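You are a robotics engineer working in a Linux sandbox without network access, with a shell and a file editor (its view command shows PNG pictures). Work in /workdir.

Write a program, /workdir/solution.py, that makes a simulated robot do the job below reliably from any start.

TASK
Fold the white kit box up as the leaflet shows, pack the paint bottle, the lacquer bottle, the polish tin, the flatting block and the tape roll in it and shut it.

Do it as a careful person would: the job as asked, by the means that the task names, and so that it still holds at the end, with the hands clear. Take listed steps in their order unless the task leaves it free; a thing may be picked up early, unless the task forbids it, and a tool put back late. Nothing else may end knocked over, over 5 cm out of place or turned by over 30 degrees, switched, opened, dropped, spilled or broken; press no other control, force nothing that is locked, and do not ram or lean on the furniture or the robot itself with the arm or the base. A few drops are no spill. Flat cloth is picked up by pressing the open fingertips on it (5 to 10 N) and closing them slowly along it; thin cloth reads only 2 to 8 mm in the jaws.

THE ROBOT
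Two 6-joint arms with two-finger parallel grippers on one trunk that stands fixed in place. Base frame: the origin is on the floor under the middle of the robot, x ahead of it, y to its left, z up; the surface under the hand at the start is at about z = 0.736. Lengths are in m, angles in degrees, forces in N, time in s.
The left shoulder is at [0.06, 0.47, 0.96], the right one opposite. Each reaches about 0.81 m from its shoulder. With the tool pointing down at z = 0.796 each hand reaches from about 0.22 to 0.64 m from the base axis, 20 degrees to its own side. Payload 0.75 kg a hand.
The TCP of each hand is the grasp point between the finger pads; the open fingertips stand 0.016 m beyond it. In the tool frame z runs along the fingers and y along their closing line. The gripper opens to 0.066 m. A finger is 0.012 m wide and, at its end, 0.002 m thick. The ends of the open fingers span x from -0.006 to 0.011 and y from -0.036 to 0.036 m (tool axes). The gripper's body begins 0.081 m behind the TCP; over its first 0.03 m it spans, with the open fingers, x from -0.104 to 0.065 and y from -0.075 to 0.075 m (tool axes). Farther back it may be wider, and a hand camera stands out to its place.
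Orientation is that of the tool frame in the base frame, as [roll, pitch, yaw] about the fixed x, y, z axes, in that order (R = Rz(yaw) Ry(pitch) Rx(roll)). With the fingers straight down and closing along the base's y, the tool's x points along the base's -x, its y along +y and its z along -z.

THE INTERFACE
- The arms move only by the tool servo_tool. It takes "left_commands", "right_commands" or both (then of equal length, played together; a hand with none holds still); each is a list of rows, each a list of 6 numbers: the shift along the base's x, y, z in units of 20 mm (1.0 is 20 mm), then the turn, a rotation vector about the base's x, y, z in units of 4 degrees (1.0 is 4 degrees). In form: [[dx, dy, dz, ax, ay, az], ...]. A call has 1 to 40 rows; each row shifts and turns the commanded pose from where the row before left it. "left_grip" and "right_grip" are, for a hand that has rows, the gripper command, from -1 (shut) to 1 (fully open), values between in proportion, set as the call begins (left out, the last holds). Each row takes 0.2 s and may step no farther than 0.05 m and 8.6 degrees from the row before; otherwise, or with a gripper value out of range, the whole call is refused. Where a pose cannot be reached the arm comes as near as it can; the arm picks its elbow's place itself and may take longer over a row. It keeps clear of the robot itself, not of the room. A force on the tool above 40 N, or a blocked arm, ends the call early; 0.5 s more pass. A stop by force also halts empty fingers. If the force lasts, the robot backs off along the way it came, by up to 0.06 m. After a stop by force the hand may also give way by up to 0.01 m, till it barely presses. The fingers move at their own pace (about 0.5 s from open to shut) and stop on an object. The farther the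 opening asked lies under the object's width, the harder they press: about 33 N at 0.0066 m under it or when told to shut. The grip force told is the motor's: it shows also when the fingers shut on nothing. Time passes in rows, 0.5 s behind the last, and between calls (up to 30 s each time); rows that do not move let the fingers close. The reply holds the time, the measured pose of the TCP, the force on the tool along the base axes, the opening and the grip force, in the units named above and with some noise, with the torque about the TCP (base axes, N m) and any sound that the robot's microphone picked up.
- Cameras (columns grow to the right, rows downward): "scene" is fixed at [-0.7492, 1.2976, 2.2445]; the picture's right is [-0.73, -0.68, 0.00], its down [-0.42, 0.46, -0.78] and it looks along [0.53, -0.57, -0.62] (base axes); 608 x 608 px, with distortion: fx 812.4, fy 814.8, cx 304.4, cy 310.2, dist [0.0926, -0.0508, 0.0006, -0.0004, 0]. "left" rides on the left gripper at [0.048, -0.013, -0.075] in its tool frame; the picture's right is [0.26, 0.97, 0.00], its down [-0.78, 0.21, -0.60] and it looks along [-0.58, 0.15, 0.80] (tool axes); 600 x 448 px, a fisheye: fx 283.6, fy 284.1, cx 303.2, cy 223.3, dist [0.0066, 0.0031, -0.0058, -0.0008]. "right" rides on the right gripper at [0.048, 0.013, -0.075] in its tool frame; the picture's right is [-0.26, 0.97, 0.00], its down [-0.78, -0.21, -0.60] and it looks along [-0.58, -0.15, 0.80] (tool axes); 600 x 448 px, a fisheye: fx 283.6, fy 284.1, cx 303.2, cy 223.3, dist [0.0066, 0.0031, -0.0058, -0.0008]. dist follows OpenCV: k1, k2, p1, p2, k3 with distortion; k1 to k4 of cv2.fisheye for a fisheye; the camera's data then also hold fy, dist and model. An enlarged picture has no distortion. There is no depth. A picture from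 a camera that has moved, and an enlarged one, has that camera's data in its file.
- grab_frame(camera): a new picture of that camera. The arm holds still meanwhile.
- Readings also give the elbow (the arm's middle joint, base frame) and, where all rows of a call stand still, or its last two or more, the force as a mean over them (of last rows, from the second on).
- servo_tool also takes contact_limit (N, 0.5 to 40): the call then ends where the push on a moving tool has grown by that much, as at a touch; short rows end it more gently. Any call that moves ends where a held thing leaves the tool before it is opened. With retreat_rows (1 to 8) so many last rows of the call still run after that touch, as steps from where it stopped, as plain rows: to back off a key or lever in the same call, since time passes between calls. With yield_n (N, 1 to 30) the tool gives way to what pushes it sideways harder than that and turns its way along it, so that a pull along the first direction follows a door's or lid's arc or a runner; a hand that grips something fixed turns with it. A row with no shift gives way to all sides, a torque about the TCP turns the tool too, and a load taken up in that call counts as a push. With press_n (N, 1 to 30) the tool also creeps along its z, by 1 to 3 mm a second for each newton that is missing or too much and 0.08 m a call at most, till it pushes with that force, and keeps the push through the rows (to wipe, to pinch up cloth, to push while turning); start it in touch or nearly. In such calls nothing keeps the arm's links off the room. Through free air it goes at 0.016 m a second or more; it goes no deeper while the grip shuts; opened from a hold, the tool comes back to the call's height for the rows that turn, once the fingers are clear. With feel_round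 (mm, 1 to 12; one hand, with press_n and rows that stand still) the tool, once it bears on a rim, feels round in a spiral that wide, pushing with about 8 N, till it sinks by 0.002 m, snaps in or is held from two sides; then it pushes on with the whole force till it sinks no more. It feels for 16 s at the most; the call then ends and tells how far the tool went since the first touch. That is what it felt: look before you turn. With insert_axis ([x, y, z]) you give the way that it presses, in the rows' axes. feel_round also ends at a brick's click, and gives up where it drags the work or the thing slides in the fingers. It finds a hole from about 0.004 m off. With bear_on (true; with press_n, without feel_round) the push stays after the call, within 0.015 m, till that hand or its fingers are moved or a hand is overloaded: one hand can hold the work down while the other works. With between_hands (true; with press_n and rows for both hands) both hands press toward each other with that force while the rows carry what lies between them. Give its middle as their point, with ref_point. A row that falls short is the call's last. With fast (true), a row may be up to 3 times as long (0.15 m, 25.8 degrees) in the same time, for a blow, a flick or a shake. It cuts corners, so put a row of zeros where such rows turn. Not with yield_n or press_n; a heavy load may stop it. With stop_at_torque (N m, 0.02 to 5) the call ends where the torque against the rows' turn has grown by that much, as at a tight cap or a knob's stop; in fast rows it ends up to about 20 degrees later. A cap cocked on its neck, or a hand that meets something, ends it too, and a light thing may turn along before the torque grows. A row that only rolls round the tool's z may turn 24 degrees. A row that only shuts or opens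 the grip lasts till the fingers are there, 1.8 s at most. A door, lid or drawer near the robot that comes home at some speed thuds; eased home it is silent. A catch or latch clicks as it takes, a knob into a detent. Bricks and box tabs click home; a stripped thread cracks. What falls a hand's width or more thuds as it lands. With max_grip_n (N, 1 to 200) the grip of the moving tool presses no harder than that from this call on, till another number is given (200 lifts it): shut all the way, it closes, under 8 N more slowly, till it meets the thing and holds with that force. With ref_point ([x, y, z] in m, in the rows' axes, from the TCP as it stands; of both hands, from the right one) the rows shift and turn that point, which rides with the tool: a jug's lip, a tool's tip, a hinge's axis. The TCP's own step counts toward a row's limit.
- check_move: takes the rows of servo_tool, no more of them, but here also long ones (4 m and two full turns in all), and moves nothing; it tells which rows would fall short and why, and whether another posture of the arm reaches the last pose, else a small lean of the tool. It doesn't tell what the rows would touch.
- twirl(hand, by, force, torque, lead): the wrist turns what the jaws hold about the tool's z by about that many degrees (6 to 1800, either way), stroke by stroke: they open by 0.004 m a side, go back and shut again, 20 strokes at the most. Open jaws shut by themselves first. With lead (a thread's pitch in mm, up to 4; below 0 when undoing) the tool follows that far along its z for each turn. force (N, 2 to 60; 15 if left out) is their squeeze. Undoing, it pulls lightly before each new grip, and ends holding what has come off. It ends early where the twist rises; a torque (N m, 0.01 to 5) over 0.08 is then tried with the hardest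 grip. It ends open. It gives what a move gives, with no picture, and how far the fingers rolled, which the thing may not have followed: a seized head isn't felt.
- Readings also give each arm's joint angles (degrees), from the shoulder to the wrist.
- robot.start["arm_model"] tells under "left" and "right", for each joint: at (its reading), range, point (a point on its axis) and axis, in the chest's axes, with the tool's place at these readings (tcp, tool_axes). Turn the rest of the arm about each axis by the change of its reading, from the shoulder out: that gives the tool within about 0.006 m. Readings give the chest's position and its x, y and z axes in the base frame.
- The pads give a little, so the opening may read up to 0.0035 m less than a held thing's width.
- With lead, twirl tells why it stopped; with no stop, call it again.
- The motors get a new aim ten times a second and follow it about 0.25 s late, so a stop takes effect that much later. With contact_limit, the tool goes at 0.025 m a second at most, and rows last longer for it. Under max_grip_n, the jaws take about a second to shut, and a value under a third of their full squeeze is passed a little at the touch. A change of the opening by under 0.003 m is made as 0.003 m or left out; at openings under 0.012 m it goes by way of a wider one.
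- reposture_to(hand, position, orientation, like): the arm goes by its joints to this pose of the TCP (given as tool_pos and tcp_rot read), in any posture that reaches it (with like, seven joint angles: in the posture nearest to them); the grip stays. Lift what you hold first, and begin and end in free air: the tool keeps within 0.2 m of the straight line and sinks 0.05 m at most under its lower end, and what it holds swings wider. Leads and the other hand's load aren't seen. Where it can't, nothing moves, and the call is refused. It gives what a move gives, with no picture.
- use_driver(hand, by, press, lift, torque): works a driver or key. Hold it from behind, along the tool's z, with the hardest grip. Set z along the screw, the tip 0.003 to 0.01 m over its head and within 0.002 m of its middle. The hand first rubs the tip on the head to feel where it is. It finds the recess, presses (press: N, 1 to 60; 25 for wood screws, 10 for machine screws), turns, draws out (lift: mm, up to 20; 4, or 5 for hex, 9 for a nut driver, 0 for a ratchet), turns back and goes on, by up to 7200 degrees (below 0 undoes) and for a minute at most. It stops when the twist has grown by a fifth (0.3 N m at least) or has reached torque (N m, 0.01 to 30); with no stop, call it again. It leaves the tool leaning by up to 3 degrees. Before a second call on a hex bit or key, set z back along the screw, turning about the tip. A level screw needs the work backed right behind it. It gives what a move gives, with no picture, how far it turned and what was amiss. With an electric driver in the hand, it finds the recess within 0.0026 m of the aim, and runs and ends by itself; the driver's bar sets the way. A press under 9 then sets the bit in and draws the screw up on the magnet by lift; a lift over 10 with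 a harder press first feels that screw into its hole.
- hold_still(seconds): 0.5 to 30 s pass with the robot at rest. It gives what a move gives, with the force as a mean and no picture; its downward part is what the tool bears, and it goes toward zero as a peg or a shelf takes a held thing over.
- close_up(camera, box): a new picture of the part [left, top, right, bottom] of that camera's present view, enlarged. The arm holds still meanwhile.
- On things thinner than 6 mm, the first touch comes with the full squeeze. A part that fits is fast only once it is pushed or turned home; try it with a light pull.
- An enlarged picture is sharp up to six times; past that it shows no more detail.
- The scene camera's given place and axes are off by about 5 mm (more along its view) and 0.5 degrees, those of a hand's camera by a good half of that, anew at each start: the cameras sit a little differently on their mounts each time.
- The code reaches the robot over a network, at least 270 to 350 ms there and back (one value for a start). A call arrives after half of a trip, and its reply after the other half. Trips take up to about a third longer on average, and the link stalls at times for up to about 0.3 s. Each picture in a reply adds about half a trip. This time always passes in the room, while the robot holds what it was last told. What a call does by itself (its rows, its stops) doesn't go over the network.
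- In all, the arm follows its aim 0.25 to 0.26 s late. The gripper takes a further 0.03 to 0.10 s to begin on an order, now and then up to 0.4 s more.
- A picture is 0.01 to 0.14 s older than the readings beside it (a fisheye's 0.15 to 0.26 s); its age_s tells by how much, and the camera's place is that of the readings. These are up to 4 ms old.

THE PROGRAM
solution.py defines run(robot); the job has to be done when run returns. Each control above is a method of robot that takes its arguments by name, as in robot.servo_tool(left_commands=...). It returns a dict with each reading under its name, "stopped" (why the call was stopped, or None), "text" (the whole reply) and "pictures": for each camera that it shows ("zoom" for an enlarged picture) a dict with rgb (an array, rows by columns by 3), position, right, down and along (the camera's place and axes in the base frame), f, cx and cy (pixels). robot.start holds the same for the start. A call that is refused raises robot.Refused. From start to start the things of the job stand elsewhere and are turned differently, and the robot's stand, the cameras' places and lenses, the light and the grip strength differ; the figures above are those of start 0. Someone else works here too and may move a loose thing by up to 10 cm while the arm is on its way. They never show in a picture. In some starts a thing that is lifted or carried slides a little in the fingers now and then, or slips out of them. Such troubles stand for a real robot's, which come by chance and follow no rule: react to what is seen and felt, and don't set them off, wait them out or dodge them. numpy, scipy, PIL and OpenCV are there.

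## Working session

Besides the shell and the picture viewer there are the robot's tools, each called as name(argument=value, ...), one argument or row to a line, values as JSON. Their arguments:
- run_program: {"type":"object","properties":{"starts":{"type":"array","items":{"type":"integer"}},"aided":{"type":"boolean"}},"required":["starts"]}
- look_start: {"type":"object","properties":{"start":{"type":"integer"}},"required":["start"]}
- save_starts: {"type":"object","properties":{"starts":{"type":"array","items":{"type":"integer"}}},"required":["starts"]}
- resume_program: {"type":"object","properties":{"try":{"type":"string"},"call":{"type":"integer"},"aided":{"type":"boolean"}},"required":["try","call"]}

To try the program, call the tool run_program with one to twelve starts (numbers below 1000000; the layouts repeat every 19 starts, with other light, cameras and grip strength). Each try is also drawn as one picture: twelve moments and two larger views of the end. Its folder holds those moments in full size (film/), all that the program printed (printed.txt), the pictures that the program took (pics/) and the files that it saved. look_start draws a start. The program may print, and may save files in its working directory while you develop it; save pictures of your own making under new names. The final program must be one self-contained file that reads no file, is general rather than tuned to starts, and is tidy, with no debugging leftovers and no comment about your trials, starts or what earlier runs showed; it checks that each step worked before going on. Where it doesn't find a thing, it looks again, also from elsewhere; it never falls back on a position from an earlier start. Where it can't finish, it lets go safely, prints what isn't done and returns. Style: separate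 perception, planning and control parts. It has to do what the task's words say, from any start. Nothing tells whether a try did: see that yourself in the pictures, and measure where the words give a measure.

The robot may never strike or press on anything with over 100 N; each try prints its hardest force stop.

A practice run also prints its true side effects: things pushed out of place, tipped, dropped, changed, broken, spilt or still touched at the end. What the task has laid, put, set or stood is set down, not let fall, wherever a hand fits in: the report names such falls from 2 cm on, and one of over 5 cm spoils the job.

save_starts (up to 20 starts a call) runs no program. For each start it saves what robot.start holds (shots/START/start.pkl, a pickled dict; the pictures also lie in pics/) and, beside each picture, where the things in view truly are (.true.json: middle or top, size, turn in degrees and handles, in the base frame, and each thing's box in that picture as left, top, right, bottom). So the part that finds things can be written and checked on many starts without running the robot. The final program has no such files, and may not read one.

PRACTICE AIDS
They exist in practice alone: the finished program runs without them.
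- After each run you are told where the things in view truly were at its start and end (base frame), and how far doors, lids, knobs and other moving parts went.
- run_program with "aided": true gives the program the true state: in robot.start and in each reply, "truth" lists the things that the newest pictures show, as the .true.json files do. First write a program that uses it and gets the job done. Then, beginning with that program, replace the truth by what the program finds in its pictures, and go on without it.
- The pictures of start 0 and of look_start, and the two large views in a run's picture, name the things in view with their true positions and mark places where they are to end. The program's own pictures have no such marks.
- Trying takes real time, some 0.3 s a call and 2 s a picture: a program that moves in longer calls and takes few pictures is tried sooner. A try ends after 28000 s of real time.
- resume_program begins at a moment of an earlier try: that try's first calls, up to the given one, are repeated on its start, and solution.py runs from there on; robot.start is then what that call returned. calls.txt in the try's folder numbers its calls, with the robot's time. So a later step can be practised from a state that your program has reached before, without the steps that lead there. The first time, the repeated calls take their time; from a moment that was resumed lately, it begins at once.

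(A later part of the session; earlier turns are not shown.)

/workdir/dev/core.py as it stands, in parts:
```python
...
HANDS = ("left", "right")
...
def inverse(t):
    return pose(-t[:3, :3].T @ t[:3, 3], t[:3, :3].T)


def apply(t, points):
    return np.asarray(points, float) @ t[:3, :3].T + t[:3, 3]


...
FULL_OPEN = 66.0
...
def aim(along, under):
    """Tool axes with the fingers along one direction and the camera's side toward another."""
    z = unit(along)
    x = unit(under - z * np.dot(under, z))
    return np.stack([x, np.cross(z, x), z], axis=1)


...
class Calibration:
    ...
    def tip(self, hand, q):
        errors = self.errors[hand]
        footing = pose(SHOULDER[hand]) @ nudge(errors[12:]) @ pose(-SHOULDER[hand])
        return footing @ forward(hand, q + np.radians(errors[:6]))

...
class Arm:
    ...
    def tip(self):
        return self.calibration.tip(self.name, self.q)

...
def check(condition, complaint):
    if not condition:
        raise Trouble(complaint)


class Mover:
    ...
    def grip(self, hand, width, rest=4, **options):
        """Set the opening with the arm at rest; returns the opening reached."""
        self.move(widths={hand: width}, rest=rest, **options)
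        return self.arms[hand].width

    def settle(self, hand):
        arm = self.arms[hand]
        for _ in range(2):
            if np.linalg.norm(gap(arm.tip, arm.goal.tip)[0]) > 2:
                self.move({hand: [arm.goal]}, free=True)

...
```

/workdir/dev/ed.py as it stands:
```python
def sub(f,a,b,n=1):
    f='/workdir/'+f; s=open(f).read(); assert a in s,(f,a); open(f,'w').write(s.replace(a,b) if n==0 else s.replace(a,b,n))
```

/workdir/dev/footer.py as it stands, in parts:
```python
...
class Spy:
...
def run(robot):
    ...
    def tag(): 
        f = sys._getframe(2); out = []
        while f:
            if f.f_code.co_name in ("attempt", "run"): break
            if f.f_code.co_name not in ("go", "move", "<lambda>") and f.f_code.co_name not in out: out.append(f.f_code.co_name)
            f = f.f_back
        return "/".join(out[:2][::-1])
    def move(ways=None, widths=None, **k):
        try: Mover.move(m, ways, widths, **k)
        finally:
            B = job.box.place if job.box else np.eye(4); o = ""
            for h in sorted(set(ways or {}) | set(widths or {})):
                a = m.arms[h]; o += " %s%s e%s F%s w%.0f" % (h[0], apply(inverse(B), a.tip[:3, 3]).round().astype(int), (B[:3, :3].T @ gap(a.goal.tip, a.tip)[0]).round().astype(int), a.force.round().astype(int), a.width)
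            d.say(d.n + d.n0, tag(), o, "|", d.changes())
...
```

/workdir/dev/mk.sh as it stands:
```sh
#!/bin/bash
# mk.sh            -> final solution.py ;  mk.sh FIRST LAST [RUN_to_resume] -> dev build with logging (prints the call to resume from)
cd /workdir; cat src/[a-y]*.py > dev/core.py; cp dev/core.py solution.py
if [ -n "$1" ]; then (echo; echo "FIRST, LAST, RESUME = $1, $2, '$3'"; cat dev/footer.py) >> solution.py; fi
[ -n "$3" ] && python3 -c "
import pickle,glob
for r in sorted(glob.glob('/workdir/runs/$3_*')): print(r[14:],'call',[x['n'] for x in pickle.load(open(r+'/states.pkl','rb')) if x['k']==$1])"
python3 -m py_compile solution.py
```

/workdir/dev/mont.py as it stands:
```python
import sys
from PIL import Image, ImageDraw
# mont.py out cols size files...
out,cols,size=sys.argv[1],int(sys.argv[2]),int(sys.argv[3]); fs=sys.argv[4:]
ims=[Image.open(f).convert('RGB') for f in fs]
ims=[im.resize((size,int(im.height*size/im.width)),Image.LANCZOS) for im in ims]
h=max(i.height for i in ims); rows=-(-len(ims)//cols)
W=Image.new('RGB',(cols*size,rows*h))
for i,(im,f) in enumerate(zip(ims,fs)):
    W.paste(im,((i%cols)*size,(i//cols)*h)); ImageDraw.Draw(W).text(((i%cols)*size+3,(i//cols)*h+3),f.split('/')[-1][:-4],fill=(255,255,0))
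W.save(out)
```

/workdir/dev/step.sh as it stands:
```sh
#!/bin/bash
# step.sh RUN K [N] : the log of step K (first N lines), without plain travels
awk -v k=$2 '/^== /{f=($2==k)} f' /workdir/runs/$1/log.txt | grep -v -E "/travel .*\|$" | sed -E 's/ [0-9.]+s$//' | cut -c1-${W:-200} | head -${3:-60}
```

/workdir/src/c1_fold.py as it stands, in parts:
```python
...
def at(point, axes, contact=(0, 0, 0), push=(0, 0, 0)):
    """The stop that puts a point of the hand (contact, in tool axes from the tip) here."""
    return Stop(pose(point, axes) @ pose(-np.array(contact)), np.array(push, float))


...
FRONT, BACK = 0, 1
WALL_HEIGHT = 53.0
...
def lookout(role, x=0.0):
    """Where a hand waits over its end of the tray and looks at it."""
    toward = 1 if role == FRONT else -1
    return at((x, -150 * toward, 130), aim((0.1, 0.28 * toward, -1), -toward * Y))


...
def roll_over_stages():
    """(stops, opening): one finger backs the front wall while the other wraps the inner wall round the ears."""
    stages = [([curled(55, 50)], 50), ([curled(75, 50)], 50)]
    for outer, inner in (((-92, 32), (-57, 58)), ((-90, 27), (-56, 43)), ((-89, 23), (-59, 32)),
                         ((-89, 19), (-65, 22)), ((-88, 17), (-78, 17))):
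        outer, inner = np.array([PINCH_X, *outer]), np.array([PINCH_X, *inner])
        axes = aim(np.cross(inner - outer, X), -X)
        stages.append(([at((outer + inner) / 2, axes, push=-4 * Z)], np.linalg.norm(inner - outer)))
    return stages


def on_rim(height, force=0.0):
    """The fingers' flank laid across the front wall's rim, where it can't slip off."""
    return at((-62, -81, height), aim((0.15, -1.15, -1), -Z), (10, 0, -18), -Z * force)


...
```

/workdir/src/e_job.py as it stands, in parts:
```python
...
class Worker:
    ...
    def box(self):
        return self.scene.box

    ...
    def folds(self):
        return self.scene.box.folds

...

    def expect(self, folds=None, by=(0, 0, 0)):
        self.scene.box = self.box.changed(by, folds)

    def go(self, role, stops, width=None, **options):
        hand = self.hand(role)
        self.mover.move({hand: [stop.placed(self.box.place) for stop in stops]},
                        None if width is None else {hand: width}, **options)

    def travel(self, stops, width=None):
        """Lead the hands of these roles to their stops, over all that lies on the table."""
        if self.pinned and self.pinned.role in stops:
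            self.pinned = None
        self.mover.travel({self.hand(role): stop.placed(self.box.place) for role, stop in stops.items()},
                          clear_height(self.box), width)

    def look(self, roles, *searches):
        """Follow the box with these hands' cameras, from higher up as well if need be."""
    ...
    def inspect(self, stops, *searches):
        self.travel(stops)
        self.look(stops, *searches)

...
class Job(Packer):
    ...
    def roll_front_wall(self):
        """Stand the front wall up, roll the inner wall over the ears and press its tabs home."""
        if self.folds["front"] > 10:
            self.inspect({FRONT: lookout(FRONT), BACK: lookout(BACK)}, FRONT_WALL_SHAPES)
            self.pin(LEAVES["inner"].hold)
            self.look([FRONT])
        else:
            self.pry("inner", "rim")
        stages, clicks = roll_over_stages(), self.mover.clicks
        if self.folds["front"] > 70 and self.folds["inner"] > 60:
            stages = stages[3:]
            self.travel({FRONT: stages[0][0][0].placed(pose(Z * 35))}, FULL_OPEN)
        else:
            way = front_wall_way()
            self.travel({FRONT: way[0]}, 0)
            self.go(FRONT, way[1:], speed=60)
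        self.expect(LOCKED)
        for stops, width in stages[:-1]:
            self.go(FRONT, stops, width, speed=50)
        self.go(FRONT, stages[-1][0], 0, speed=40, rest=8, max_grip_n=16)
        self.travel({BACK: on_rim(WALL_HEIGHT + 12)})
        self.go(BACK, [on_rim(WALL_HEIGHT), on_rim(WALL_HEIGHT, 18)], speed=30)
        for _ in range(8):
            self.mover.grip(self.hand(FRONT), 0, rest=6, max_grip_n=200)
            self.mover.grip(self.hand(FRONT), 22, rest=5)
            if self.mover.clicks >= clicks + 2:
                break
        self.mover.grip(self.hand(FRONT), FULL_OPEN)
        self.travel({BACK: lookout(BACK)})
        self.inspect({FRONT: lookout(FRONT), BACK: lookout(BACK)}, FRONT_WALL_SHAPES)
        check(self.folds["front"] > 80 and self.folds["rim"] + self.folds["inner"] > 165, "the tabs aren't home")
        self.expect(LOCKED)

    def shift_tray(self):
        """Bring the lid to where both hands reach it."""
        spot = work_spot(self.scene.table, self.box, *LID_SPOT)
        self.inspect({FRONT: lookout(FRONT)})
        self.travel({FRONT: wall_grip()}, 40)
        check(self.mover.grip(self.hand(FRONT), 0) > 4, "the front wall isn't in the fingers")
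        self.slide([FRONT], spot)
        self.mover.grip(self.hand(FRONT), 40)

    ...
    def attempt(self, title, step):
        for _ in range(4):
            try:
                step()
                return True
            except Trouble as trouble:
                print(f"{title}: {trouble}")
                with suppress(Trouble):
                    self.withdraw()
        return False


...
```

```bash
cd /workdir && dev/step.sh 061_start6 9 70 | tail -n +8
```

```text
168 roll_front_wall/pry r[5 -180 39] e[-1 2 0] F[12 8 -5] w50 | rim=6 inner=16
LOOK [13] ok fit [93] [419.3 -42.2 -1. ] d[2.3 0.8 -0. ] rim=20(6)
173 roll_front_wall r[59 -132 77] e[1 -3 -2] F[-2 -3 -9] w0 | front=41 rim=17 inner=31
174 roll_front_wall r[59 -129 73] e[1 -1 2] F[3 -1 6] w50 | front=59
175 roll_front_wall r[60 -89 67] e[2 -1 4] F[-11 -8 6] w50 | front=88
176 roll_front_wall r[60 -75 49] e[2 0 4] F[4 0 12] w44 | front=91 inner=60 fe+=94 fe-=95
177 roll_front_wall r[61 -73 45] e[3 0 10] F[-18 -13 16] w38 | rim=19 inner=78 s+=80
# 178 ['stopped in row 3 (right hand): the held thing left the tool; the commanded pose is now the measured one']
180 roll_front_wall r[62 -71 43] e[4 3 16] F[-17 -13 12] w32 | rim=18 inner=92 s+=81 fe+=92 s-=81 fe-=92 box=[418 -42 -1 0]
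181 roll_front_wall r[63 -72 43] e[5 5 22] F[-19 -14 16] w27 | rim=16 inner=103
182 roll_front_wall r[63 -74 41] e[5 9 24] F[-13 -9 16] w24 | front=90 inner=113 s+=84 fe+=90 s-=84 fe-=90
183 roll_front_wall/travel l[4 62 84] e[5 -4 10] F[-1 0 -7] w0 | inner=117
184 roll_front_wall/travel l[-61 -101 60] e[-1 0 -1] F[-8 12 7] w0 | rim=17 inner=121
185 roll_front_wall l[-59 -102 55] e[0 -1 6] F[10 -13 20] w0 | inner=123 s+=86 s-=86
186 roll_front_wall/grip r[64 -79 39] e[6 4 22] F[-15 -12 15] w14 | rim=26 inner=127
187 roll_front_wall/grip r[62 -77 32] e[4 6 15] F[-8 -5 8] w22 | inner=124
188 roll_front_wall/grip r[63 -80 32] e[5 3 15] F[-1 -1 13] w11 | rim=43
189 roll_front_wall/grip r[62 -79 28] e[4 4 11] F[-6 -5 6] w22 | rim=47 inner=112 s+=88 s-=88
190 roll_front_wall/grip r[62 -80 28] e[4 3 11] F[0 -1 7] w8 | rim=58 inner=122
191 roll_front_wall/grip r[61 -79 27] e[3 4 10] F[-4 -3 4] w22 | inner=106
192 roll_front_wall/grip r[61 -79 27] e[3 4 10] F[-3 -2 4] w8 | rim=60 inner=119 box=[418 -40 0 0]
193 roll_front_wall/grip r[61 -79 27] e[3 4 10] F[-2 -1 4] w22 | inner=105
194 roll_front_wall/grip r[61 -79 27] e[3 4 10] F[-2 -2 5] w8 | rim=68 inner=112
195 roll_front_wall/grip r[61 -78 27] e[3 5 10] F[-1 0 4] w22 | rim=61 inner=104
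196 roll_front_wall/grip r[61 -78 26] e[3 5 9] F[4 4 5] w8 | rim=71 inner=109
197 roll_front_wall/grip r[61 -78 26] e[3 5 9] F[-2 -1 4] w22 | rim=62 inner=103
198 roll_front_wall/grip r[61 -78 26] e[3 5 9] F[0 0 5] w8 | rim=71 inner=109 box=[418 -38 0 0]
199 roll_front_wall/grip r[61 -78 26] e[3 5 9] F[0 1 4] w22 | rim=63 inner=103
200 roll_front_wall/grip r[61 -78 26] e[3 5 9] F[0 1 4] w8 | rim=71 inner=109
201 roll_front_wall/grip r[61 -78 26] e[3 5 9] F[0 2 4] w22 | rim=63 inner=103
202 roll_front_wall/grip r[61 -78 26] e[3 5 9] F[1 1 3] w66 | inner=74
203 roll_front_wall/travel l[-58 -101 76] e[2 -2 2] F[4 -8 -8] w0 | front=87 rim=54 inner=83 s+=86 s-=86
205 inspect/travel r[68 -73 85] e[7 5 11] F[-2 -1 -7] w66 | front=52 rim=39 inner=73 s+=82 fe+=87 fe-=87 box=[420 -38 0 0]
LOOK [49, 50] ok fit [93] [421.8 -38.4 -0.1] d[1.8 -0.4 -0.1] front=57(52) inner=21(73) rim=81(39)
PRINT lock the front wall the tabs aren't home
PRINT FAILED 9 lock the front wall
```

View /workdir/runs/061_start6/film.png

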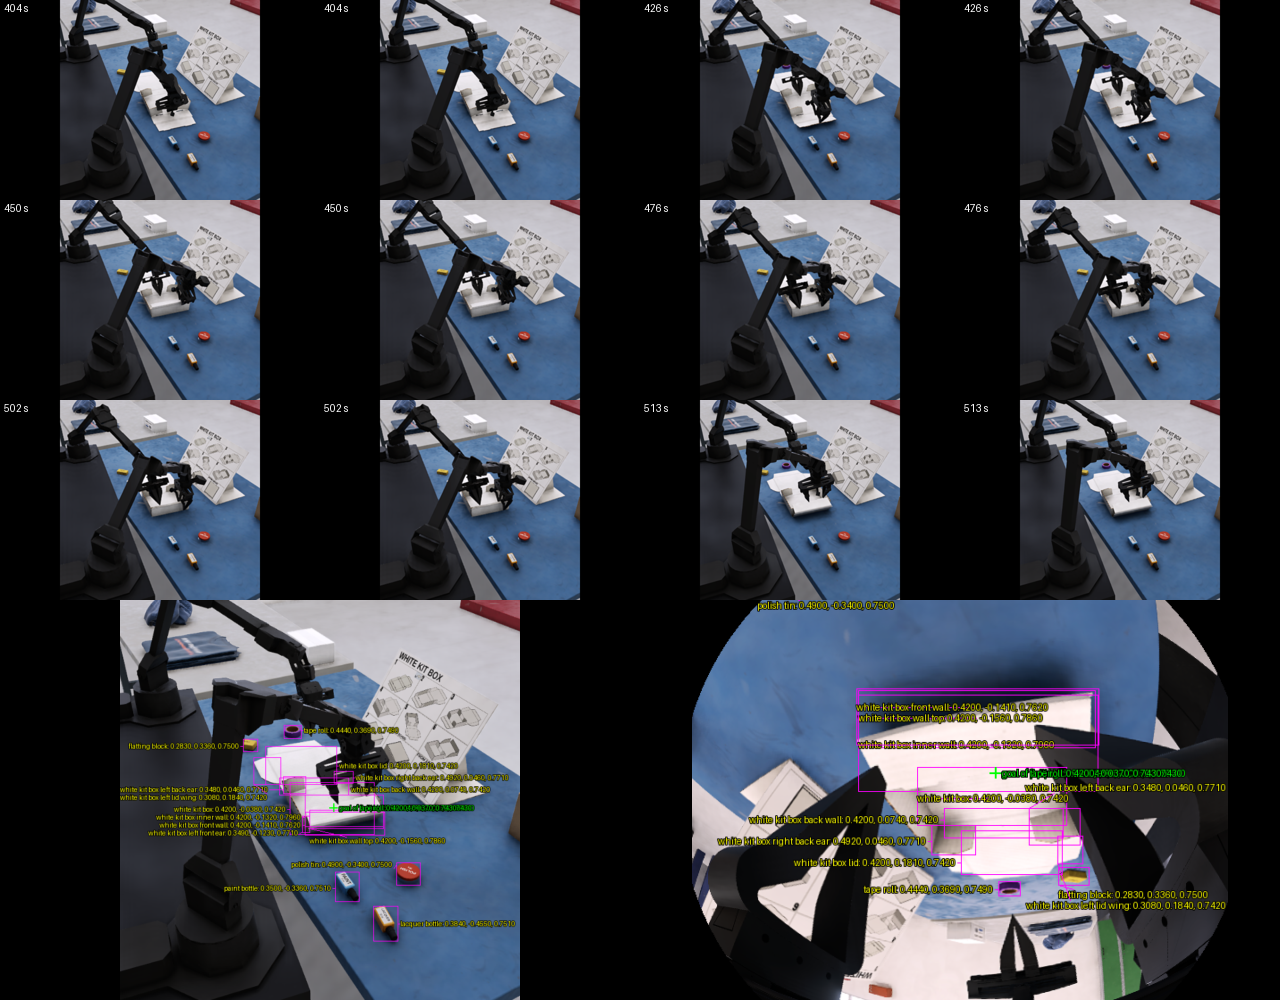

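```bash
cd /workdir && PYTHONPATH=dev python3 - <<'E'
from ed import sub
sub('src/c1_fold.py','''def on_rim(height, force=0.0):
    """The fingers' flank laid across the front wall's rim, where it can't slip off."""
    return at((-62, -81, height), aim((0.15, -1.15, -1), -Z), (10, 0, -18), -Z * force)
''','''def on_rim(y, height, force=0.0):
    """The end of the shut fingers across the front wall's rim."""
    return at((-58, y, WALL_HEIGHT + height), aim((0.25, -0.6, -1), Y), push=-Z * force)
''')
sub('src/c1_fold.py','((-88, 17), (-78, 17))','((-92, 17), (-72, 17))')
sub('src/e_job.py','''        stages, clicks = roll_over_stages(), self.mover.clicks
''','''        stages = roll_over_stages()
''')
sub('src/e_job.py','''        for stops, width in stages[:-1]:
            self.go(FRONT, stops, width, speed=50)
        self.go(FRONT, stages[-1][0], 0, speed=40, rest=8, max_grip_n=16)
        self.travel({BACK: on_rim(WALL_HEIGHT + 12)})
        self.go(BACK, [on_rim(WALL_HEIGHT), on_rim(WALL_HEIGHT, 18)], speed=30)
        for _ in range(8):
            self.mover.grip(self.hand(FRONT), 0, rest=6, max_grip_n=200)
            self.mover.grip(self.hand(FRONT), 22, rest=5)
            if self.mover.clicks >= clicks + 2:
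                break
        self.mover.grip(self.hand(FRONT), FULL_OPEN)
        self.travel({BACK: lookout(BACK)})
''','''        for stops, width in stages:
            self.go(FRONT, stops, width, speed=50)
        self.pinch_front_wall()
        self.press_tabs_home()
        self.travel({BACK: lookout(BACK)})
        self.mover.grip(self.hand(FRONT), FULL_OPEN)
''')
sub('src/e_job.py','''    def shift_tray(self):''','''    def pinch_front_wall(self):
        """Pinch the double wall flat; each time the fingers ease, they slide farther down it."""
        hand = self.hand(FRONT)
        for _ in range(5):
            if self.mover.grip(hand, 0) < 10:
                break
            self.mover.grip(hand, 22)
        check(self.mover.arms[hand].width > 5, "the inner wall isn't in the fingers")

    def press_tabs_home(self):
        """Bear on the rim and work the pinch till both tabs have clicked."""
        hand, clicks = self.hand(FRONT), self.mover.clicks
        for shift in (1.5, -0.5, 3.5, 1.5):
            y = self.where(FRONT)[1] + shift
            self.travel({BACK: on_rim(y, 10)})
            self.mover.settle(self.hand(BACK))
            self.go(BACK, [on_rim(y, 0), on_rim(y, 0, 20)], speed=30)
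            for width in (13, 13, 18, 18):
                self.mover.grip(hand, width)
                self.mover.grip(hand, 0)
                if self.mover.clicks >= clicks + 2:
                    return
                if self.where(BACK)[2] < WALL_HEIGHT - 6:
                    break

    def shift_tray(self):''')
sub('src/e_job.py','''    def expect(self''','''    def where(self, role):
        return apply(inverse(self.box.place), self.mover.arms[self.hand(role)].tip[:3, 3])

    def expect(self''')
sub('dev/footer.py','for h in sorted(set(ways or {}) | set(widths or {})):','for h in HANDS if "press_tabs" in tag() else sorted(set(ways or {}) | set(widths or {})):')
E
dev/mk.sh 9 14 058 && python3 dev/dry.py 6,8 9 9
```

```text
058_start1 call [137]
058_start6 call [158]
058_start8 call [160]
START 6
START 8
```

resume_program(
  try="058_start6",
  call=158,
  aided=true,
)

```text
start 6: the program ran to its end; ended at 504 s after 49 calls; force stops 0; side effects: none; picture: runs/062_start6/film.png
truly, at the start (base frame, m): white kit box middle [0.39, -0.05, 0.742], turned 0.0 degrees; paint bottle middle [0.35, -0.336, 0.751], turned -85.0 degrees; white kit box inside top [0.39, -0.049, 0.743], turned 0.0 degrees; lacquer bottle middle [0.384, -0.455, 0.751], turned -91.0 degrees; polish tin middle [0.49, -0.34, 0.75], turned 131.0 degrees; flatting block middle [0.283, 0.336, 0.75], turned -37.0 degrees; tape roll middle [0.444, 0.369, 0.749], turned 100.0 degrees; white kit box back wall middle [0.39, 0.062, 0.742], turned to -0.0 degrees (shut 90.0, open 0.0); white kit box left back ear middle [0.268, 0.062, 0.742], turned to 0.0 degrees (shut 90.0, open 0.0); white kit box lid middle [0.39, 0.169, 0.742], turned to 0.0 degrees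 (shut 90.0, open 0.0); white kit box left lid wing middle [0.279, 0.172, 0.742], turned to 0.0 degrees (shut 90.0, open 0.0); white kit box left side middle [0.268, -0.05, 0.742], turned to 0.0 degrees (shut 90.0, open 0.0); white kit box right back ear middle [0.512, 0.061, 0.742], turned to 0.0 degrees (shut 90.0, open 0.0); white kit box right lid wing middle [0.502, 0.172, 0.742], turned to 0.0 degrees (shut 90.0, open 0.0); white kit box left front ear middle [0.268, -0.163, 0.742], turned to -0.0 degrees (shut 90.0, open 0.0); white kit box right side middle [0.512, -0.05, 0.742], turned to 0.0 degrees (shut 90.0, open 0.0)
truly, at the end (base frame, m): white kit box middle [0.42, -0.04, 0.742], turned 0.0 degrees; paint bottle middle [0.35, -0.336, 0.751], turned -85.0 degrees; white kit box inside top [0.42, -0.038, 0.743], turned 0.0 degrees; lacquer bottle middle [0.384, -0.455, 0.751], turned -91.0 degrees; polish tin middle [0.49, -0.34, 0.75], turned 131.0 degrees; flatting block middle [0.283, 0.336, 0.75], turned -37.0 degrees; tape roll middle [0.444, 0.369, 0.749], turned 100.0 degrees; white kit box wall top middle [0.42, -0.123, 0.794], turned to 79.1 degrees (shut 90.0, open 0.0); white kit box front wall middle [0.42, -0.127, 0.768], turned to 89.5 degrees (shut 90.0, open 0.0); white kit box inner wall middle [0.42, -0.12, 0.769], turned to 99.9 degrees (shut 90.0, open 0.0); white kit box back wall middle [0.419, 0.072, 0.742], turned to -0.0 degrees (shut 90.0, open 0.0); white kit box left back ear middle [0.351, 0.044, 0.768], turned to 87.5 degrees (shut 90.0, open 0.0); white kit box right back ear middle [0.488, 0.044, 0.768], turned to 88.2 degrees (shut 90.0, open 0.0); white kit box lid middle [0.419, 0.179, 0.742], turned to 0.0 degrees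 (shut 90.0, open 0.0); white kit box left lid wing middle [0.307, 0.182, 0.742], turned to 0.0 degrees (shut 90.0, open 0.0); white kit box right lid wing middle [0.531, 0.183, 0.742], turned to 0.0 degrees (shut 90.0, open 0.0)
truly, parts that move: white kit box back wall turns from 90 (shut) to 0 (open) degrees: -0 at the start, -1.3 to -0 on the way, -0 at the end; white kit box left back ear turns from 90 (shut) to 0 (open) degrees: 0 at the start, 0 to 87.6 on the way, 87.5 at the end; white kit box lid turns from 90 (shut) to 0 (open) degrees: 0 at the start, 0 to 0 on the way, 0 at the end; white kit box left lid wing turns from 90 (shut) to 0 (open) degrees: 0 at the start, 0 to 0 on the way, 0 at the end; white kit box left side turns from 90 (shut) to 0 (open) degrees: 0 at the start, 0 to 88.8 on the way, 88.8 at the end; white kit box right back ear turns from 90 (shut) to 0 (open) degrees: 0 at the start, 0 to 88.5 on the way, 88.2 at the end; white kit box right lid wing turns from 90 (shut) to 0 (open) degrees: 0 at the start, 0 to 0 on the way, 0 at the end; white kit box left front ear turns from 90 (shut) to 0 (open) degrees: -0 at the start, -0 to 94.8 on the way, 89.6 at the end
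lock the front wall the tabs aren't home
FAILED 9 lock the front wall
```

```bash
cd /workdir && dev/step.sh 062_start6 9 70 | tail -n +8 | sed 's/roll_front_wall/rfw/; s/press_tabs_home/pth/'; ls runs/062_start6/pics | tail -4; python3 dev/mont.py /tmp/m.png 2 600 $(ls runs/062_start6/pics/*.png | tail -2)
```

```text
168 rfw/pry r[5 -180 39] e[-1 2 1] F[12 8 -5] w50 | rim=5 inner=17
LOOK [13] ok fit [92] [419.2 -42.4 -1. ] d[2.2 0.6 0. ] rim=21(5)
173 rfw r[59 -131 78] e[1 -3 -1] F[-1 -2 -8] w0 | front=41 rim=16 inner=33
174 rfw r[59 -130 73] e[1 -1 1] F[2 -1 6] w50 | front=58
175 rfw r[60 -90 67] e[2 -1 4] F[-12 -8 6] w50 | front=87
176 rfw r[60 -75 49] e[2 0 4] F[3 -1 11] w44 | front=91 rim=18 inner=62 fe+=94 fe-=95
177 rfw r[61 -72 45] e[3 1 10] F[-16 -12 17] w38 | inner=81 s+=80 fe-=93
# 178 ['stopped in row 3 (right hand): the held thing left the tool; the commanded pose is now the measured one']
180 rfw r[63 -72 42] e[5 2 14] F[-13 -10 11] w32 | rim=15 inner=98 s+=81 fe+=90 s-=81 fe-=90 box=[418 -42 -1 0]
181 rfw r[63 -73 41] e[5 4 21] F[-17 -14 15] w27 | inner=107
182 rfw r[63 -74 40] e[5 8 23] F[-15 -12 15] w24 | rim=18 inner=113 s+=84 s-=84
183 pinch_front_wall/grip r[64 -76 40] e[6 6 23] F[-12 -10 16] w19 | inner=119
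184 pinch_front_wall/grip r[63 -75 35] e[5 7 18] F[-5 -3 11] w24 | inner=122 s+=85 s-=85
185 pinch_front_wall/grip r[64 -77 35] e[6 5 18] F[-3 -4 12] w16 | rim=25 inner=126
186 pinch_front_wall/grip r[63 -75 32] e[5 7 15] F[-2 -1 8] w22 | rim=20
187 pinch_front_wall/grip r[64 -78 32] e[6 4 15] F[-1 -1 11] w14 | rim=34
188 pinch_front_wall/grip r[64 -76 32] e[6 6 15] F[3 3 7] w22 | front=89 rim=28 inner=120
189 pinch_front_wall/grip r[64 -79 31] e[6 3 14] F[4 2 13] w12 | rim=42 inner=125 s+=87 s-=87
190 pinch_front_wall/grip r[62 -76 29] e[4 6 12] F[-8 -7 6] w22 | rim=36 inner=118
191 pinch_front_wall/grip r[62 -80 29] e[4 2 12] F[-7 -7 7] w9 | rim=50 inner=124
192 pth/travel l[6 63 85] e[7 -4 11] F[0 0 -7] w0 r[63 -80 29] e[5 2 12] F[-6 -6 7] w8 | rim=57 inner=122 box=[420 -41 0 1]
194 pth/settle l[-59 -78 61] e[-1 0 -2] F[0 -1 -7] w0 r[63 -80 29] e[5 2 12] F[-5 -5 6] w8 |
195 pth/settle l[-59 -78 61] e[-1 0 -2] F[8 -12 -6] w0 r[63 -80 29] e[5 2 12] F[-5 -5 6] w8 |
196 rfw/pth l[-59 -76 53] e[-1 2 0] F[-6 9 23] w0 r[63 -80 28] e[5 2 11] F[-5 -4 6] w8 |
197 pth/grip l[-59 -75 51] e[-1 3 -2] F[-4 8 22] w0 r[62 -80 26] e[4 2 9] F[-7 -6 4] w13 | rim=69 inner=106
198 pth/grip l[-59 -75 50] e[-1 4 -3] F[-4 8 22] w0 r[62 -80 26] e[4 2 9] F[-12 -10 4] w8 | rim=71 inner=109
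# 199 ['heard: click, click']
199 pth/grip l[-59 -74 49] e[-1 4 -4] F[-4 8 22] w0 r[62 -79 25] e[4 3 8] F[1 0 3] w13 | rim=80 inner=99 s+=89 s-=89
200 pth/grip l[-59 -74 49] e[-1 4 -4] F[-3 7 22] w0 r[62 -79 25] e[4 3 8] F[-6 -5 3] w8 |
203 rfw/grip r[62 -79 25] e[4 3 8] F[-6 -5 3] w66 |
LOOK [48, 49] ok fit [90] [421.6 -39.6 0.1] d[1.6 0.4 0.1] front=88(90) inner=75(100) rim=35(79)
PRINT lock the front wall the tabs aren't home
PRINT FAILED 9 lock the front wall
245_right.json
245_right.png
246_left.json
246_left.png
```

View /tmp/m.png

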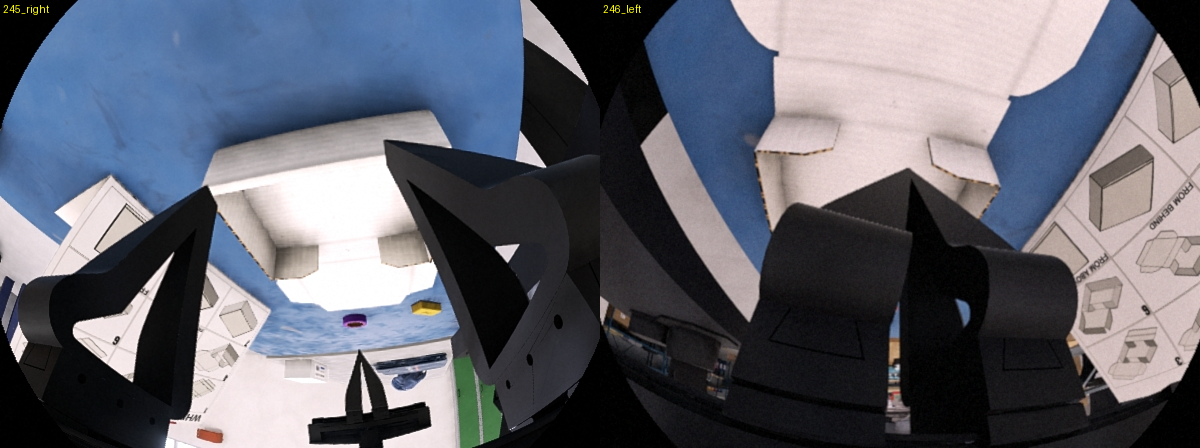

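```bash
cd /workdir && PYTHONPATH=dev python3 - <<'E'
from ed import sub
sub('src/e_job.py','''        self.travel(stops)
        self.look(stops''','''        self.travel(stops, FULL_OPEN)
        self.look(stops''')
sub('src/e_job.py','''        self.press_tabs_home()
        self.travel({BACK: lookout(BACK)})
        self.mover.grip(self.hand(FRONT), FULL_OPEN)
''','''        clicked = self.press_tabs_home()
        self.travel({BACK: lookout(BACK)})
        self.mover.grip(self.hand(FRONT), FULL_OPEN)
''')
sub('src/e_job.py','''check(self.folds["front"] > 80 and self.folds["rim"] + self.folds["inner"] > 165, "the tabs aren't home")''',
'''check(self.folds["front"] > 80 and (clicked or self.folds["rim"] + self.folds["inner"] > 165), "the tabs aren't home")''')
sub('src/e_job.py','''        for _ in range(5):
            if self.mover.grip(hand, 0) < 10:
                break
            self.mover.grip(hand, 22)''','''        for _ in range(9):
            if self.mover.grip(hand, 0) < 10:
                break
            self.mover.grip(hand, 26, rest=2)''')
sub('src/e_job.py','(1.5, -0.5, 3.5, 1.5)','(-0.5, -2.5, 1.5, -0.5)')
sub('src/e_job.py','''"""Bear on the rim and work the pinch till both tabs have clicked."""''','''"""Bear on the rim and work the pinch; True once both tabs have clicked."""''')
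sub('src/e_job.py','''                    return
                if self.where(BACK)[2] < WALL_HEIGHT - 6:
                    break
''','''                    return True
                if self.where(BACK)[2] < WALL_HEIGHT - 7:
                    break
        return False
''')
sub('src/c1_fold.py','axes, push=-4 * Z)]','axes, push=-1.5 * len(stages) * Z)]')
E
dev/mk.sh 9 14 058
```

```text
058_start1 call [137]
058_start6 call [158]
058_start8 call [160]
```

resume_program(
  try="058_start6",
  call=158,
  aided=true,
)

```text
start 6: the program ran to its end; ended at 703 s after 127 calls; force stops 0; side effects: none; picture: runs/063_start6/film.png
truly, at the start (base frame, m): white kit box middle [0.39, -0.05, 0.742], turned 0.0 degrees; paint bottle middle [0.35, -0.336, 0.751], turned -85.0 degrees; white kit box inside top [0.39, -0.049, 0.743], turned 0.0 degrees; lacquer bottle middle [0.384, -0.455, 0.751], turned -91.0 degrees; polish tin middle [0.49, -0.34, 0.75], turned 131.0 degrees; flatting block middle [0.283, 0.336, 0.75], turned -37.0 degrees; tape roll middle [0.444, 0.369, 0.749], turned 100.0 degrees; white kit box back wall middle [0.39, 0.062, 0.742], turned to -0.0 degrees (shut 90.0, open 0.0); white kit box left back ear middle [0.268, 0.062, 0.742], turned to 0.0 degrees (shut 90.0, open 0.0); white kit box lid middle [0.39, 0.169, 0.742], turned to 0.0 degrees (shut 90.0, open 0.0); white kit box left lid wing middle [0.279, 0.172, 0.742], turned to 0.0 degrees (shut 90.0, open 0.0); white kit box left side middle [0.268, -0.05, 0.742], turned to 0.0 degrees (shut 90.0, open 0.0); white kit box right back ear middle [0.512, 0.061, 0.742], turned to 0.0 degrees (shut 90.0, open 0.0); white kit box right lid wing middle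 [0.502, 0.172, 0.742], turned to 0.0 degrees (shut 90.0, open 0.0); white kit box left front ear middle [0.268, -0.163, 0.742], turned to -0.0 degrees (shut 90.0, open 0.0); white kit box right side middle [0.512, -0.05, 0.742], turned to 0.0 degrees (shut 90.0, open 0.0)
truly, at the end (base frame, m): white kit box middle [0.392, -0.041, 0.742], turned -1.0 degrees; paint bottle middle [0.35, -0.336, 0.751], turned -85.0 degrees; white kit box inside top [0.392, -0.039, 0.743], turned -1.0 degrees; lacquer bottle middle [0.384, -0.455, 0.751], turned -91.0 degrees; polish tin middle [0.49, -0.34, 0.75], turned 131.0 degrees; flatting block middle [0.283, 0.336, 0.75], turned -37.0 degrees; tape roll middle [0.444, 0.369, 0.749], turned 100.0 degrees; white kit box lid flap middle [0.399, 0.254, 0.833], turned to 52.6 degrees (shut 90.0, open 0.0); white kit box wall top middle [0.39, -0.124, 0.794], turned to 77.5 degrees (shut 90.0, open 0.0); white kit box front wall middle [0.39, -0.128, 0.768], turned to 89.6 degrees (shut 90.0, open 0.0); white kit box inner wall middle [0.39, -0.121, 0.769], turned to 101.5 degrees (shut 90.0, open 0.0); white kit box lid middle [0.397, 0.171, 0.786], turned to -2.2 degrees (shut 90.0, open 0.0); white kit box left front ear middle [0.322, -0.123, 0.768], turned to 89.6 degrees (shut 90.0, open 0.0); white kit box right front ear middle [0.458, -0.126, 0.768], turned to 89.6 degrees (shut 90.0, open 0.0); white kit box left lid wing middle [0.306, 0.169, 0.806], turned to 93.0 degrees (shut 90.0, open 0.0); white kit box right lid wing middle [0.486, 0.165, 0.806], turned to 96.8 degrees (shut 90.0, open 0.0)
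truly, parts that move: white kit box back wall turns from 90 (shut) to 0 (open) degrees: -0 at the start, -0.6 to 68.6 on the way, 20.9 at the end; white kit box left back ear turns from 90 (shut) to 0 (open) degrees: 0 at the start, 0 to 87.9 on the way, 87.7 at the end; white kit box lid turns from 90 (shut) to 0 (open) degrees: 0 at the start, -2.2 to 0.5 on the way, -2.2 at the end; white kit box left lid wing turns from 90 (shut) to 0 (open) degrees: 0 at the start, 0 to 156.2 on the way, 93 at the end; white kit box left side turns from 90 (shut) to 0 (open) degrees: 0 at the start, 0 to 88.9 on the way, 88.8 at the end; white kit box right back ear turns from 90 (shut) to 0 (open) degrees: 0 at the start, 0 to 88.5 on the way, 88.2 at the end; white kit box right lid wing turns from 90 (shut) to 0 (open) degrees: 0 at the start, 0 to 162.5 on the way, 96.8 at the end; white kit box left front ear turns from 90 (shut) to 0 (open) degrees: -0 at the start, -0 to 94.9 on the way, 89.6 at the end
```

```bash
cd /workdir && dev/step.sh 063_start6 9 70 | tail -n +16 | sed 's/roll_front_wall/rfw/; s/press_tabs_home/pth/' | grep -E "pinch|click|LOOK|pth/grip" | cut -c1-130; for k in 10 11 12 13 14; do dev/step.sh 063_start6 $k 70; done
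```

```text
183 pinch_front_wall/grip r[62 -77 39] e[4 5 22] F[-14 -11 19] w19 | inner=120
184 pinch_front_wall/grip r[60 -76 30] e[2 6 13] F[-8 -5 13] w26 | rim=21 inner=123 s+=86 s-=86
185 pinch_front_wall/grip r[61 -79 29] e[3 3 12] F[-5 -4 12] w14 | rim=38 inner=125
186 pinch_front_wall/grip r[61 -79 25] e[3 3 8] F[0 0 8] w27 | front=90 rim=34 inner=120
187 pinch_front_wall/grip r[61 -81 25] e[3 1 8] F[0 -1 10] w9 | rim=52 inner=124 s+=88 s-=88
192 pth/grip l[-58 -82 55] e[0 0 2] F[8 -13 25] w0 r[59 -82 19] e[1 0 2] F[-8 -6 4] w13 | rim=69 inner=107
193 pth/grip l[-58 -82 54] e[0 0 1] F[7 -11 25] w0 r[59 -82 19] e[1 0 2] F[-6 -6 5] w8 | rim=71 inner=109
# 194 ['heard: click, click']
194 pth/grip l[-58 -81 54] e[0 1 1] F[7 -10 23] w0 r[59 -82 17] e[1 0 0] F[0 -1 3] w13 | rim=80 inner=99
195 pth/grip l[-58 -81 53] e[0 1 0] F[6 -9 22] w0 r[59 -83 17] e[1 -1 0] F[-3 -3 2] w8 |
LOOK [43, 44] ok fit [89] [420.6 -42.3 -0.5] d[1.6 0.7 -0.5] front=89(90) inner=75(100) rim=66(79)
== 10 shift the tray call 202 t=493
LOOK [46] ok fit [79] [420.4 -42.7 -0.5] d[1.4 0.3 -0.5]
206 shift_tray/grip r[-1 -82 27] e[-1 0 -1] F[0 0 4] w8 | inner=101
207 shift_tray/slide r[-30 -159 27] e[-1 0 -1] F[10 10 -6] w8 | box=[388 -119 0 0]
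208 shift_tray/grip r[0 -82 28] e[0 0 0] F[9 8 -6] w40 | rim=78
== 11 fold wing+ call 208 t=509
LOOK [52] ok fit [101] [389.7 -117.8 0.1] d[1.7 1.2 0.1] w+=2(0?)
213 pry/pin r[-20 203 4] e[0 0 1] F[12 14 21] w0 |
LOOK [56] ok fit [102] [390. -117.5 0.1] d[2. 0.5 0.1] w+=1(0)
216 fold_leaf/pry l[109 249 2] e[-1 0 0] F[28 -8 -2] w52 |
217 fold_leaf/pry l[75 240 22] e[-14 -9 -10] F[13 -8 -7] w50 | w+=9
218 fold_leaf/pry l[122 248 29] e[0 -1 1] F[-16 8 4] w50 |
LOOK [63] ok fit [101] [390.2 -116.9 0.7] d[2.2 1.1 -0.3] w+=11(9)
223 fold_leaf l[38 255 14] e[-1 1 0] F[6 -2 8] w50 | w+=161
225 fold_leaf l[105 254 76] e[0 0 -3] F[-1 0 -7] w50 | w+=97
LOOK [69] ok fit [98] [390.1 -116.7 0.7] d[2.1 1.3 -0.3] w+=96(97)
== 12 fold wing- call 227 t=560
LOOK [71] ok fit [94] [390. -116.6 0.7] d[2. 1.4 -0.3] w-=1(0)
232 pry/pin r[45 204 4] e[0 1 1] F[17 20 22] w0 |
LOOK [75] ok fit [95] [389.9 -117.4 0.7] d[1.9 1.6 -0.3] w-=1(0)
235 fold_leaf/pry l[-109 248 2] e[1 -1 0] F[-16 12 13] w51 |
236 fold_leaf/pry l[-80 249 36] e[9 0 4] F[-1 -1 -7] w50 | w-=14 box=[390 -121 0 0]
237 fold_leaf/pry l[-121 251 31] e[0 2 2] F[4 -6 -8] w50 |
LOOK [82] ok fit [94] [391.4 -119.6 -0. ] d[1.4 1.4 -0. ] w-=16(14)
242 fold_leaf l[-38 252 16] e[1 -2 2] F[-7 3 9] w50 | w-=155 box=[391 -123 0 0]
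244 fold_leaf l[-104 253 80] e[2 -1 2] F[0 1 -8] w50 | w-=93
LOOK [88] ok fit [93] [392.8 -121.3 -0.5] d[1.8 1.7 -0.5] w-=93(93)
== 13 fold flap call 246 t=605
LOOK [90] ok fit [88] [393.2 -121.8 -0.4] d[2.2 1.2 -0.4] flap=-1(0)
251 pry/pin r[-1 190 4] e[-1 0 1] F[10 14 20] w0 |
LOOK [94] ok fit [90] [393.1 -121.3 -0.6] d[1.1 0.7 -0.6] flap=-1(0)
254 fold_leaf/pry l[15 316 1] e[-1 -1 0] F[-10 16 10] w51 |
255 fold_leaf/pry l[18 297 37] e[2 0 6] F[-5 13 3] w51 | flap=56
256 fold_leaf/pry l[16 327 28] e[0 -2 0] F[11 -8 -7] w50 | flap=26
LOOK [101] ok fit [87] [391.4 -123.1 -1.3] d[1.4 -0.1 -0.3] flap=27(26)
261 fold_leaf l[63 272 32] e[2 0 0] F[-10 14 3] w50 | flap=97
263 fold_leaf l[61 313 77] e[0 0 -1] F[1 0 -7] w50 | flap=57
LOOK [107] ok fit [89] [392.3 -123.9 -1. ] d[2.3 0.1 0. ] flap=58(57)
== 14 raise the back wall call 265 t=651
LOOK [110, 111] ok fit [82] [391.2 -123.9 -1.3] d[1.2 0.1 -0.3] back=0(0) flap=59(57)
271 raise_back_wall l[-1 311 17] e[-1 -1 -2] F[-8 5 6] w24 |
272 raise_back_wall/grip l[-1 310 17] e[-1 -1 -2] F[-7 4 6] w2 | flap=59 box=[390 -125 -1 0]
273 raise_back_wall/slide l[-1 394 20] e[-1 -2 1] F[11 -3 -8] w2 | box=[392 -41 -1 0]
LOOK [117] ok fit [68 68 68] [393.3 -40. -1.2] d[1.3 1. -0.2]
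277 raise_back_wall/pin r[-2 19 4] e[-2 -1 1] F[6 8 19] w0 |
278 raise_back_wall l[1 141 226] e[1 0 0] F[-13 18 -13] w2 | back=68 flap=26
280 raise_back_wall l[1 296 80] e[1 -2 0] F[4 -3 5] w2 | back=18 flap=59
281 raise_back_wall/grip l[0 297 79] e[0 -1 -1] F[2 -1 5] w24 | back=21 lid=-2 flap=53
282 raise_back_wall l[-1 307 123] e[1 -2 0] F[0 -1 -7] w24 |
LOOK [127] ok fit [57 58 58] [393.7 -40.5 -1.4] d[1.7 0.5 -0.4] back=19(21) flap=58(53)
```

```bash
cd /workdir; dev/mk.sh 15 20 063
```

```text
063_start6 call [285]
```

resume_program(
  try="063_start6",
  call=285,
  aided=true,
)

```text
start 6: the program ran to its end; ended at 844 s after 63 calls; force stops 0; side effects: none; picture: runs/064_start6/film.png
truly, at the start (base frame, m): white kit box middle [0.39, -0.05, 0.742], turned 0.0 degrees; paint bottle middle [0.35, -0.336, 0.751], turned -85.0 degrees; white kit box inside top [0.39, -0.049, 0.743], turned 0.0 degrees; lacquer bottle middle [0.384, -0.455, 0.751], turned -91.0 degrees; polish tin middle [0.49, -0.34, 0.75], turned 131.0 degrees; flatting block middle [0.283, 0.336, 0.75], turned -37.0 degrees; tape roll middle [0.444, 0.369, 0.749], turned 100.0 degrees; white kit box back wall middle [0.39, 0.062, 0.742], turned to -0.0 degrees (shut 90.0, open 0.0); white kit box left back ear middle [0.268, 0.062, 0.742], turned to 0.0 degrees (shut 90.0, open 0.0); white kit box lid middle [0.39, 0.169, 0.742], turned to 0.0 degrees (shut 90.0, open 0.0); white kit box left lid wing middle [0.279, 0.172, 0.742], turned to 0.0 degrees (shut 90.0, open 0.0); white kit box left side middle [0.268, -0.05, 0.742], turned to 0.0 degrees (shut 90.0, open 0.0); white kit box right back ear middle [0.512, 0.061, 0.742], turned to 0.0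 degrees (shut 90.0, open 0.0); white kit box right lid wing middle [0.502, 0.172, 0.742], turned to 0.0 degrees (shut 90.0, open 0.0); white kit box left front ear middle [0.268, -0.163, 0.742], turned to -0.0 degrees (shut 90.0, open 0.0); white kit box right side middle [0.512, -0.05, 0.742], turned to 0.0 degrees (shut 90.0, open 0.0)
truly, at the end (base frame, m): white kit box middle [0.391, -0.042, 0.742], turned -2.0 degrees; paint bottle middle [0.332, -0.068, 0.754], turned -92.0 degrees; white kit box inside top [0.391, -0.04, 0.743], turned -2.0 degrees; lacquer bottle middle [0.379, -0.067, 0.754], turned -91.0 degrees; polish tin middle [0.432, -0.072, 0.753], turned -140.0 degrees; flatting block middle [0.264, 0.4, 0.75], turned -37.0 degrees; tape roll middle [0.444, 0.369, 0.749], turned 100.0 degrees; white kit box lid flap middle [0.399, 0.252, 0.834], turned to 52.6 degrees (shut 90.0, open 0.0); white kit box left lid wing middle [0.306, 0.168, 0.807], turned to 93.0 degrees (shut 90.0, open 0.0); white kit box lid middle [0.397, 0.169, 0.787], turned to -2.2 degrees (shut 90.0, open 0.0); white kit box wall top middle [0.389, -0.126, 0.794], turned to 77.5 degrees (shut 90.0, open 0.0); white kit box front wall middle [0.389, -0.129, 0.768], turned to 89.6 degrees (shut 90.0, open 0.0); white kit box right lid wing middle [0.487, 0.163, 0.807], turned to 96.8 degrees (shut 90.0, open 0.0); white kit box back wall middle [0.394, 0.068, 0.751], turned to 21.4 degrees (shut 90.0, open 0.0); white kit box left back ear middle [0.325, 0.044, 0.768], turned to 87.6 degrees (shut 90.0, open 0.0); white kit box left side middle [0.294, -0.039, 0.768], turned to 88.6 degrees (shut 90.0, open 0.0)
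truly, parts that move: white kit box back wall turns from 90 (shut) to 0 (open) degrees: -0 at the start, -0.6 to 68.6 on the way, 21.4 at the end; white kit box left back ear turns from 90 (shut) to 0 (open) degrees: 0 at the start, 0 to 87.9 on the way, 87.6 at the end; white kit box lid turns from 90 (shut) to 0 (open) degrees: 0 at the start, -2.2 to 7.7 on the way, -2.2 at the end; white kit box left lid wing turns from 90 (shut) to 0 (open) degrees: 0 at the start, 0 to 156.2 on the way, 93 at the end; white kit box left side turns from 90 (shut) to 0 (open) degrees: 0 at the start, 0 to 88.9 on the way, 88.6 at the end; white kit box right back ear turns from 90 (shut) to 0 (open) degrees: 0 at the start, 0 to 88.5 on the way, 88.2 at the end; white kit box right lid wing turns from 90 (shut) to 0 (open) degrees: 0 at the start, 0 to 162.5 on the way, 96.8 at the end; white kit box left front ear turns from 90 (shut) to 0 (open) degrees: -0 at the start, -0 to 94.9 on the way, 89.6 at the end
pack the flatting block the flatting block isn't in the fingers
FAILED 18 pack the flatting block
```

```bash
cd /workdir && for k in 15 16 17 18; do dev/step.sh 064_start6 $k 70 | cut -c1-150; done; python3 dev/mont.py /tmp/m.png 3 420 $(ls runs/064_start6/pics/*.png | tail -9)
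```

```text
== 15 pack the polish tin call 285 t=703
286 inspect/travel r[1 -149 134] e[0 -1 0] F[0 0 -8] w66 | front=90 rim=78 inner=102 back=21 lid=-2 flap=53 fe+=90 w+=97 s-=89 fe-=90 w-=93 box=[392 -
LOOK [3] ok fit [58 58 58] [393.6 -40.4 -1.4] d[1.6 0.6 -0.4]
290 approach/travel l[-52 368 167] e[1 -1 2] F[10 -5 -2] w24 | s+=89
ITEM polish tin 8 ok [492.7 -339.9 741.7] 0 0.87 d [2.7 0.1] 0
295 pack/transfer r[105 -298 4] e[-2 -1 -1] F[2 1 4] w66 |
296 transfer/grip r[105 -298 3] e[-2 -1 -2] F[-3 -1 5] w50 |
297 pack/transfer r[45 -30 71] e[0 0 -1] F[-15 -15 0] w50 | be+=88 be-=88 polish=[434 -70 818 -140 0]
298 pack/transfer r[44 -30 6] e[-1 0 -1] F[3 3 4] w50 | polish=[433 -70 754 -140 0]
299 transfer/grip r[44 -30 6] e[-1 0 -1] F[0 0 4] w59 |
300 pack/transfer r[45 -29 82] e[0 1 -1] F[-2 -2 -6] w59 |
301 transfer/grip r[45 -29 82] e[0 1 0] F[6 6 -5] w66 |
ITEM polish tin 17 ok [435.9 -70.5 744.7] 0 0.85 d [2.9 0.5] 0
== 16 pack the lacquer bottle call 302 t=744
LOOK [20] ok fit [59 59 59] [393.3 -41.9 -1.5] d[1.3 0.1 0.5]
ITEM lacquer bottle 24 ok [385.4 -455.9 741.7] 268 0.79 d [1.4 -0.9] 0
311 transfer/settle r[2 -405 36] e[-1 -1 -1] F[-4 -1 0] w48 |
312 pack/transfer r[2 -404 3] e[-1 0 -1] F[3 1 7] w48 |
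313 transfer/grip r[2 -404 3] e[-1 0 -1] F[3 0 5] w23 | lacquer=[382 -455 751 -91 0]
314 pack/transfer r[-10 -16 72] e[2 1 -1] F[-10 -15 1] w23 | lacquer=[380 -66 819 -91 0]
315 pack/transfer r[-11 -17 7] e[1 0 -1] F[4 2 3] w23 | lacquer=[379 -67 755 -91 0]
316 transfer/grip r[-12 -17 6] e[0 0 -1] F[2 2 4] w32 |
317 pack/transfer r[-11 -16 81] e[1 1 -1] F[-1 -2 -8] w32 |
318 transfer/grip r[-10 -15 83] e[2 2 1] F[-1 -1 -6] w66 |
ITEM lacquer bottle 34 ok [380.6 -67.5 744.7] 268 0.86 d [1.6 -0.5] 0
== 17 pack the paint bottle call 319 t=786
LOOK [37] ok fit [62 62 62] [393.4 -41.5 -1.6] d[1.4 0.5 0.4]
ITEM paint bottle 41 ok [351.7 -335.9 741.7] 274 0.87 d [1.7 0.1] 0
328 transfer/settle r[-33 -285 38] e[1 1 1] F[0 0 -7] w48 |
329 pack/transfer r[-35 -286 3] e[-1 0 -1] F[3 2 5] w48 |
330 transfer/grip r[-35 -286 3] e[-1 0 -1] F[2 2 5] w23 |
331 pack/transfer r[-58 -18 71] e[0 -1 -1] F[-9 -14 0] w23 | paint=[332 -67 819 -91 0]
332 pack/transfer r[-58 -19 7] e[0 -2 -1] F[0 0 4] w23 | paint=[332 -68 755 -92 0]
333 transfer/grip r[-58 -19 7] e[0 -2 -1] F[0 0 4] w32 | polish=[432 -72 753 -140 0]
334 pack/transfer r[-58 -17 80] e[0 0 -2] F[0 -2 -8] w32 |
335 transfer/grip r[-59 -17 80] e[-1 0 -2] F[0 0 -7] w66 |
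ITEM paint bottle 51 ok [333.7 -68.8 744.7] 268 0.58 d [1.7 -0.8] 0
== 18 pack the flatting block call 336 t=821
LOOK [54] ok fit [60 60 60] [392.7 -41.9 -1.7] d[1.7 0.1 0.3]
ITEM flatting block 58 ok [282.6 336.5 741.7] 142 0.92 d [-0.4 0.5] 0
344 transfer/travel l[-129 381 35] e[-1 1 -1] F[2 0 6] w42 | flatting=[264 400 750 -37 0]
345 transfer/settle l[-127 380 39] e[1 0 2] F[9 -3 -7] w42 |
346 transfer/settle l[-128 380 36] e[0 0 0] F[-8 3 4] w42 |
347 pack/transfer l[-123 376 4] e[-2 0 -2] F[-7 4 6] w42 |
348 transfer/grip l[-122 375 4] e[-1 0 -2] F[-6 3 4] w0 |
PRINT pack the flatting block the flatting block isn't in the fingers
PRINT FAILED 18 pack the flatting block
```

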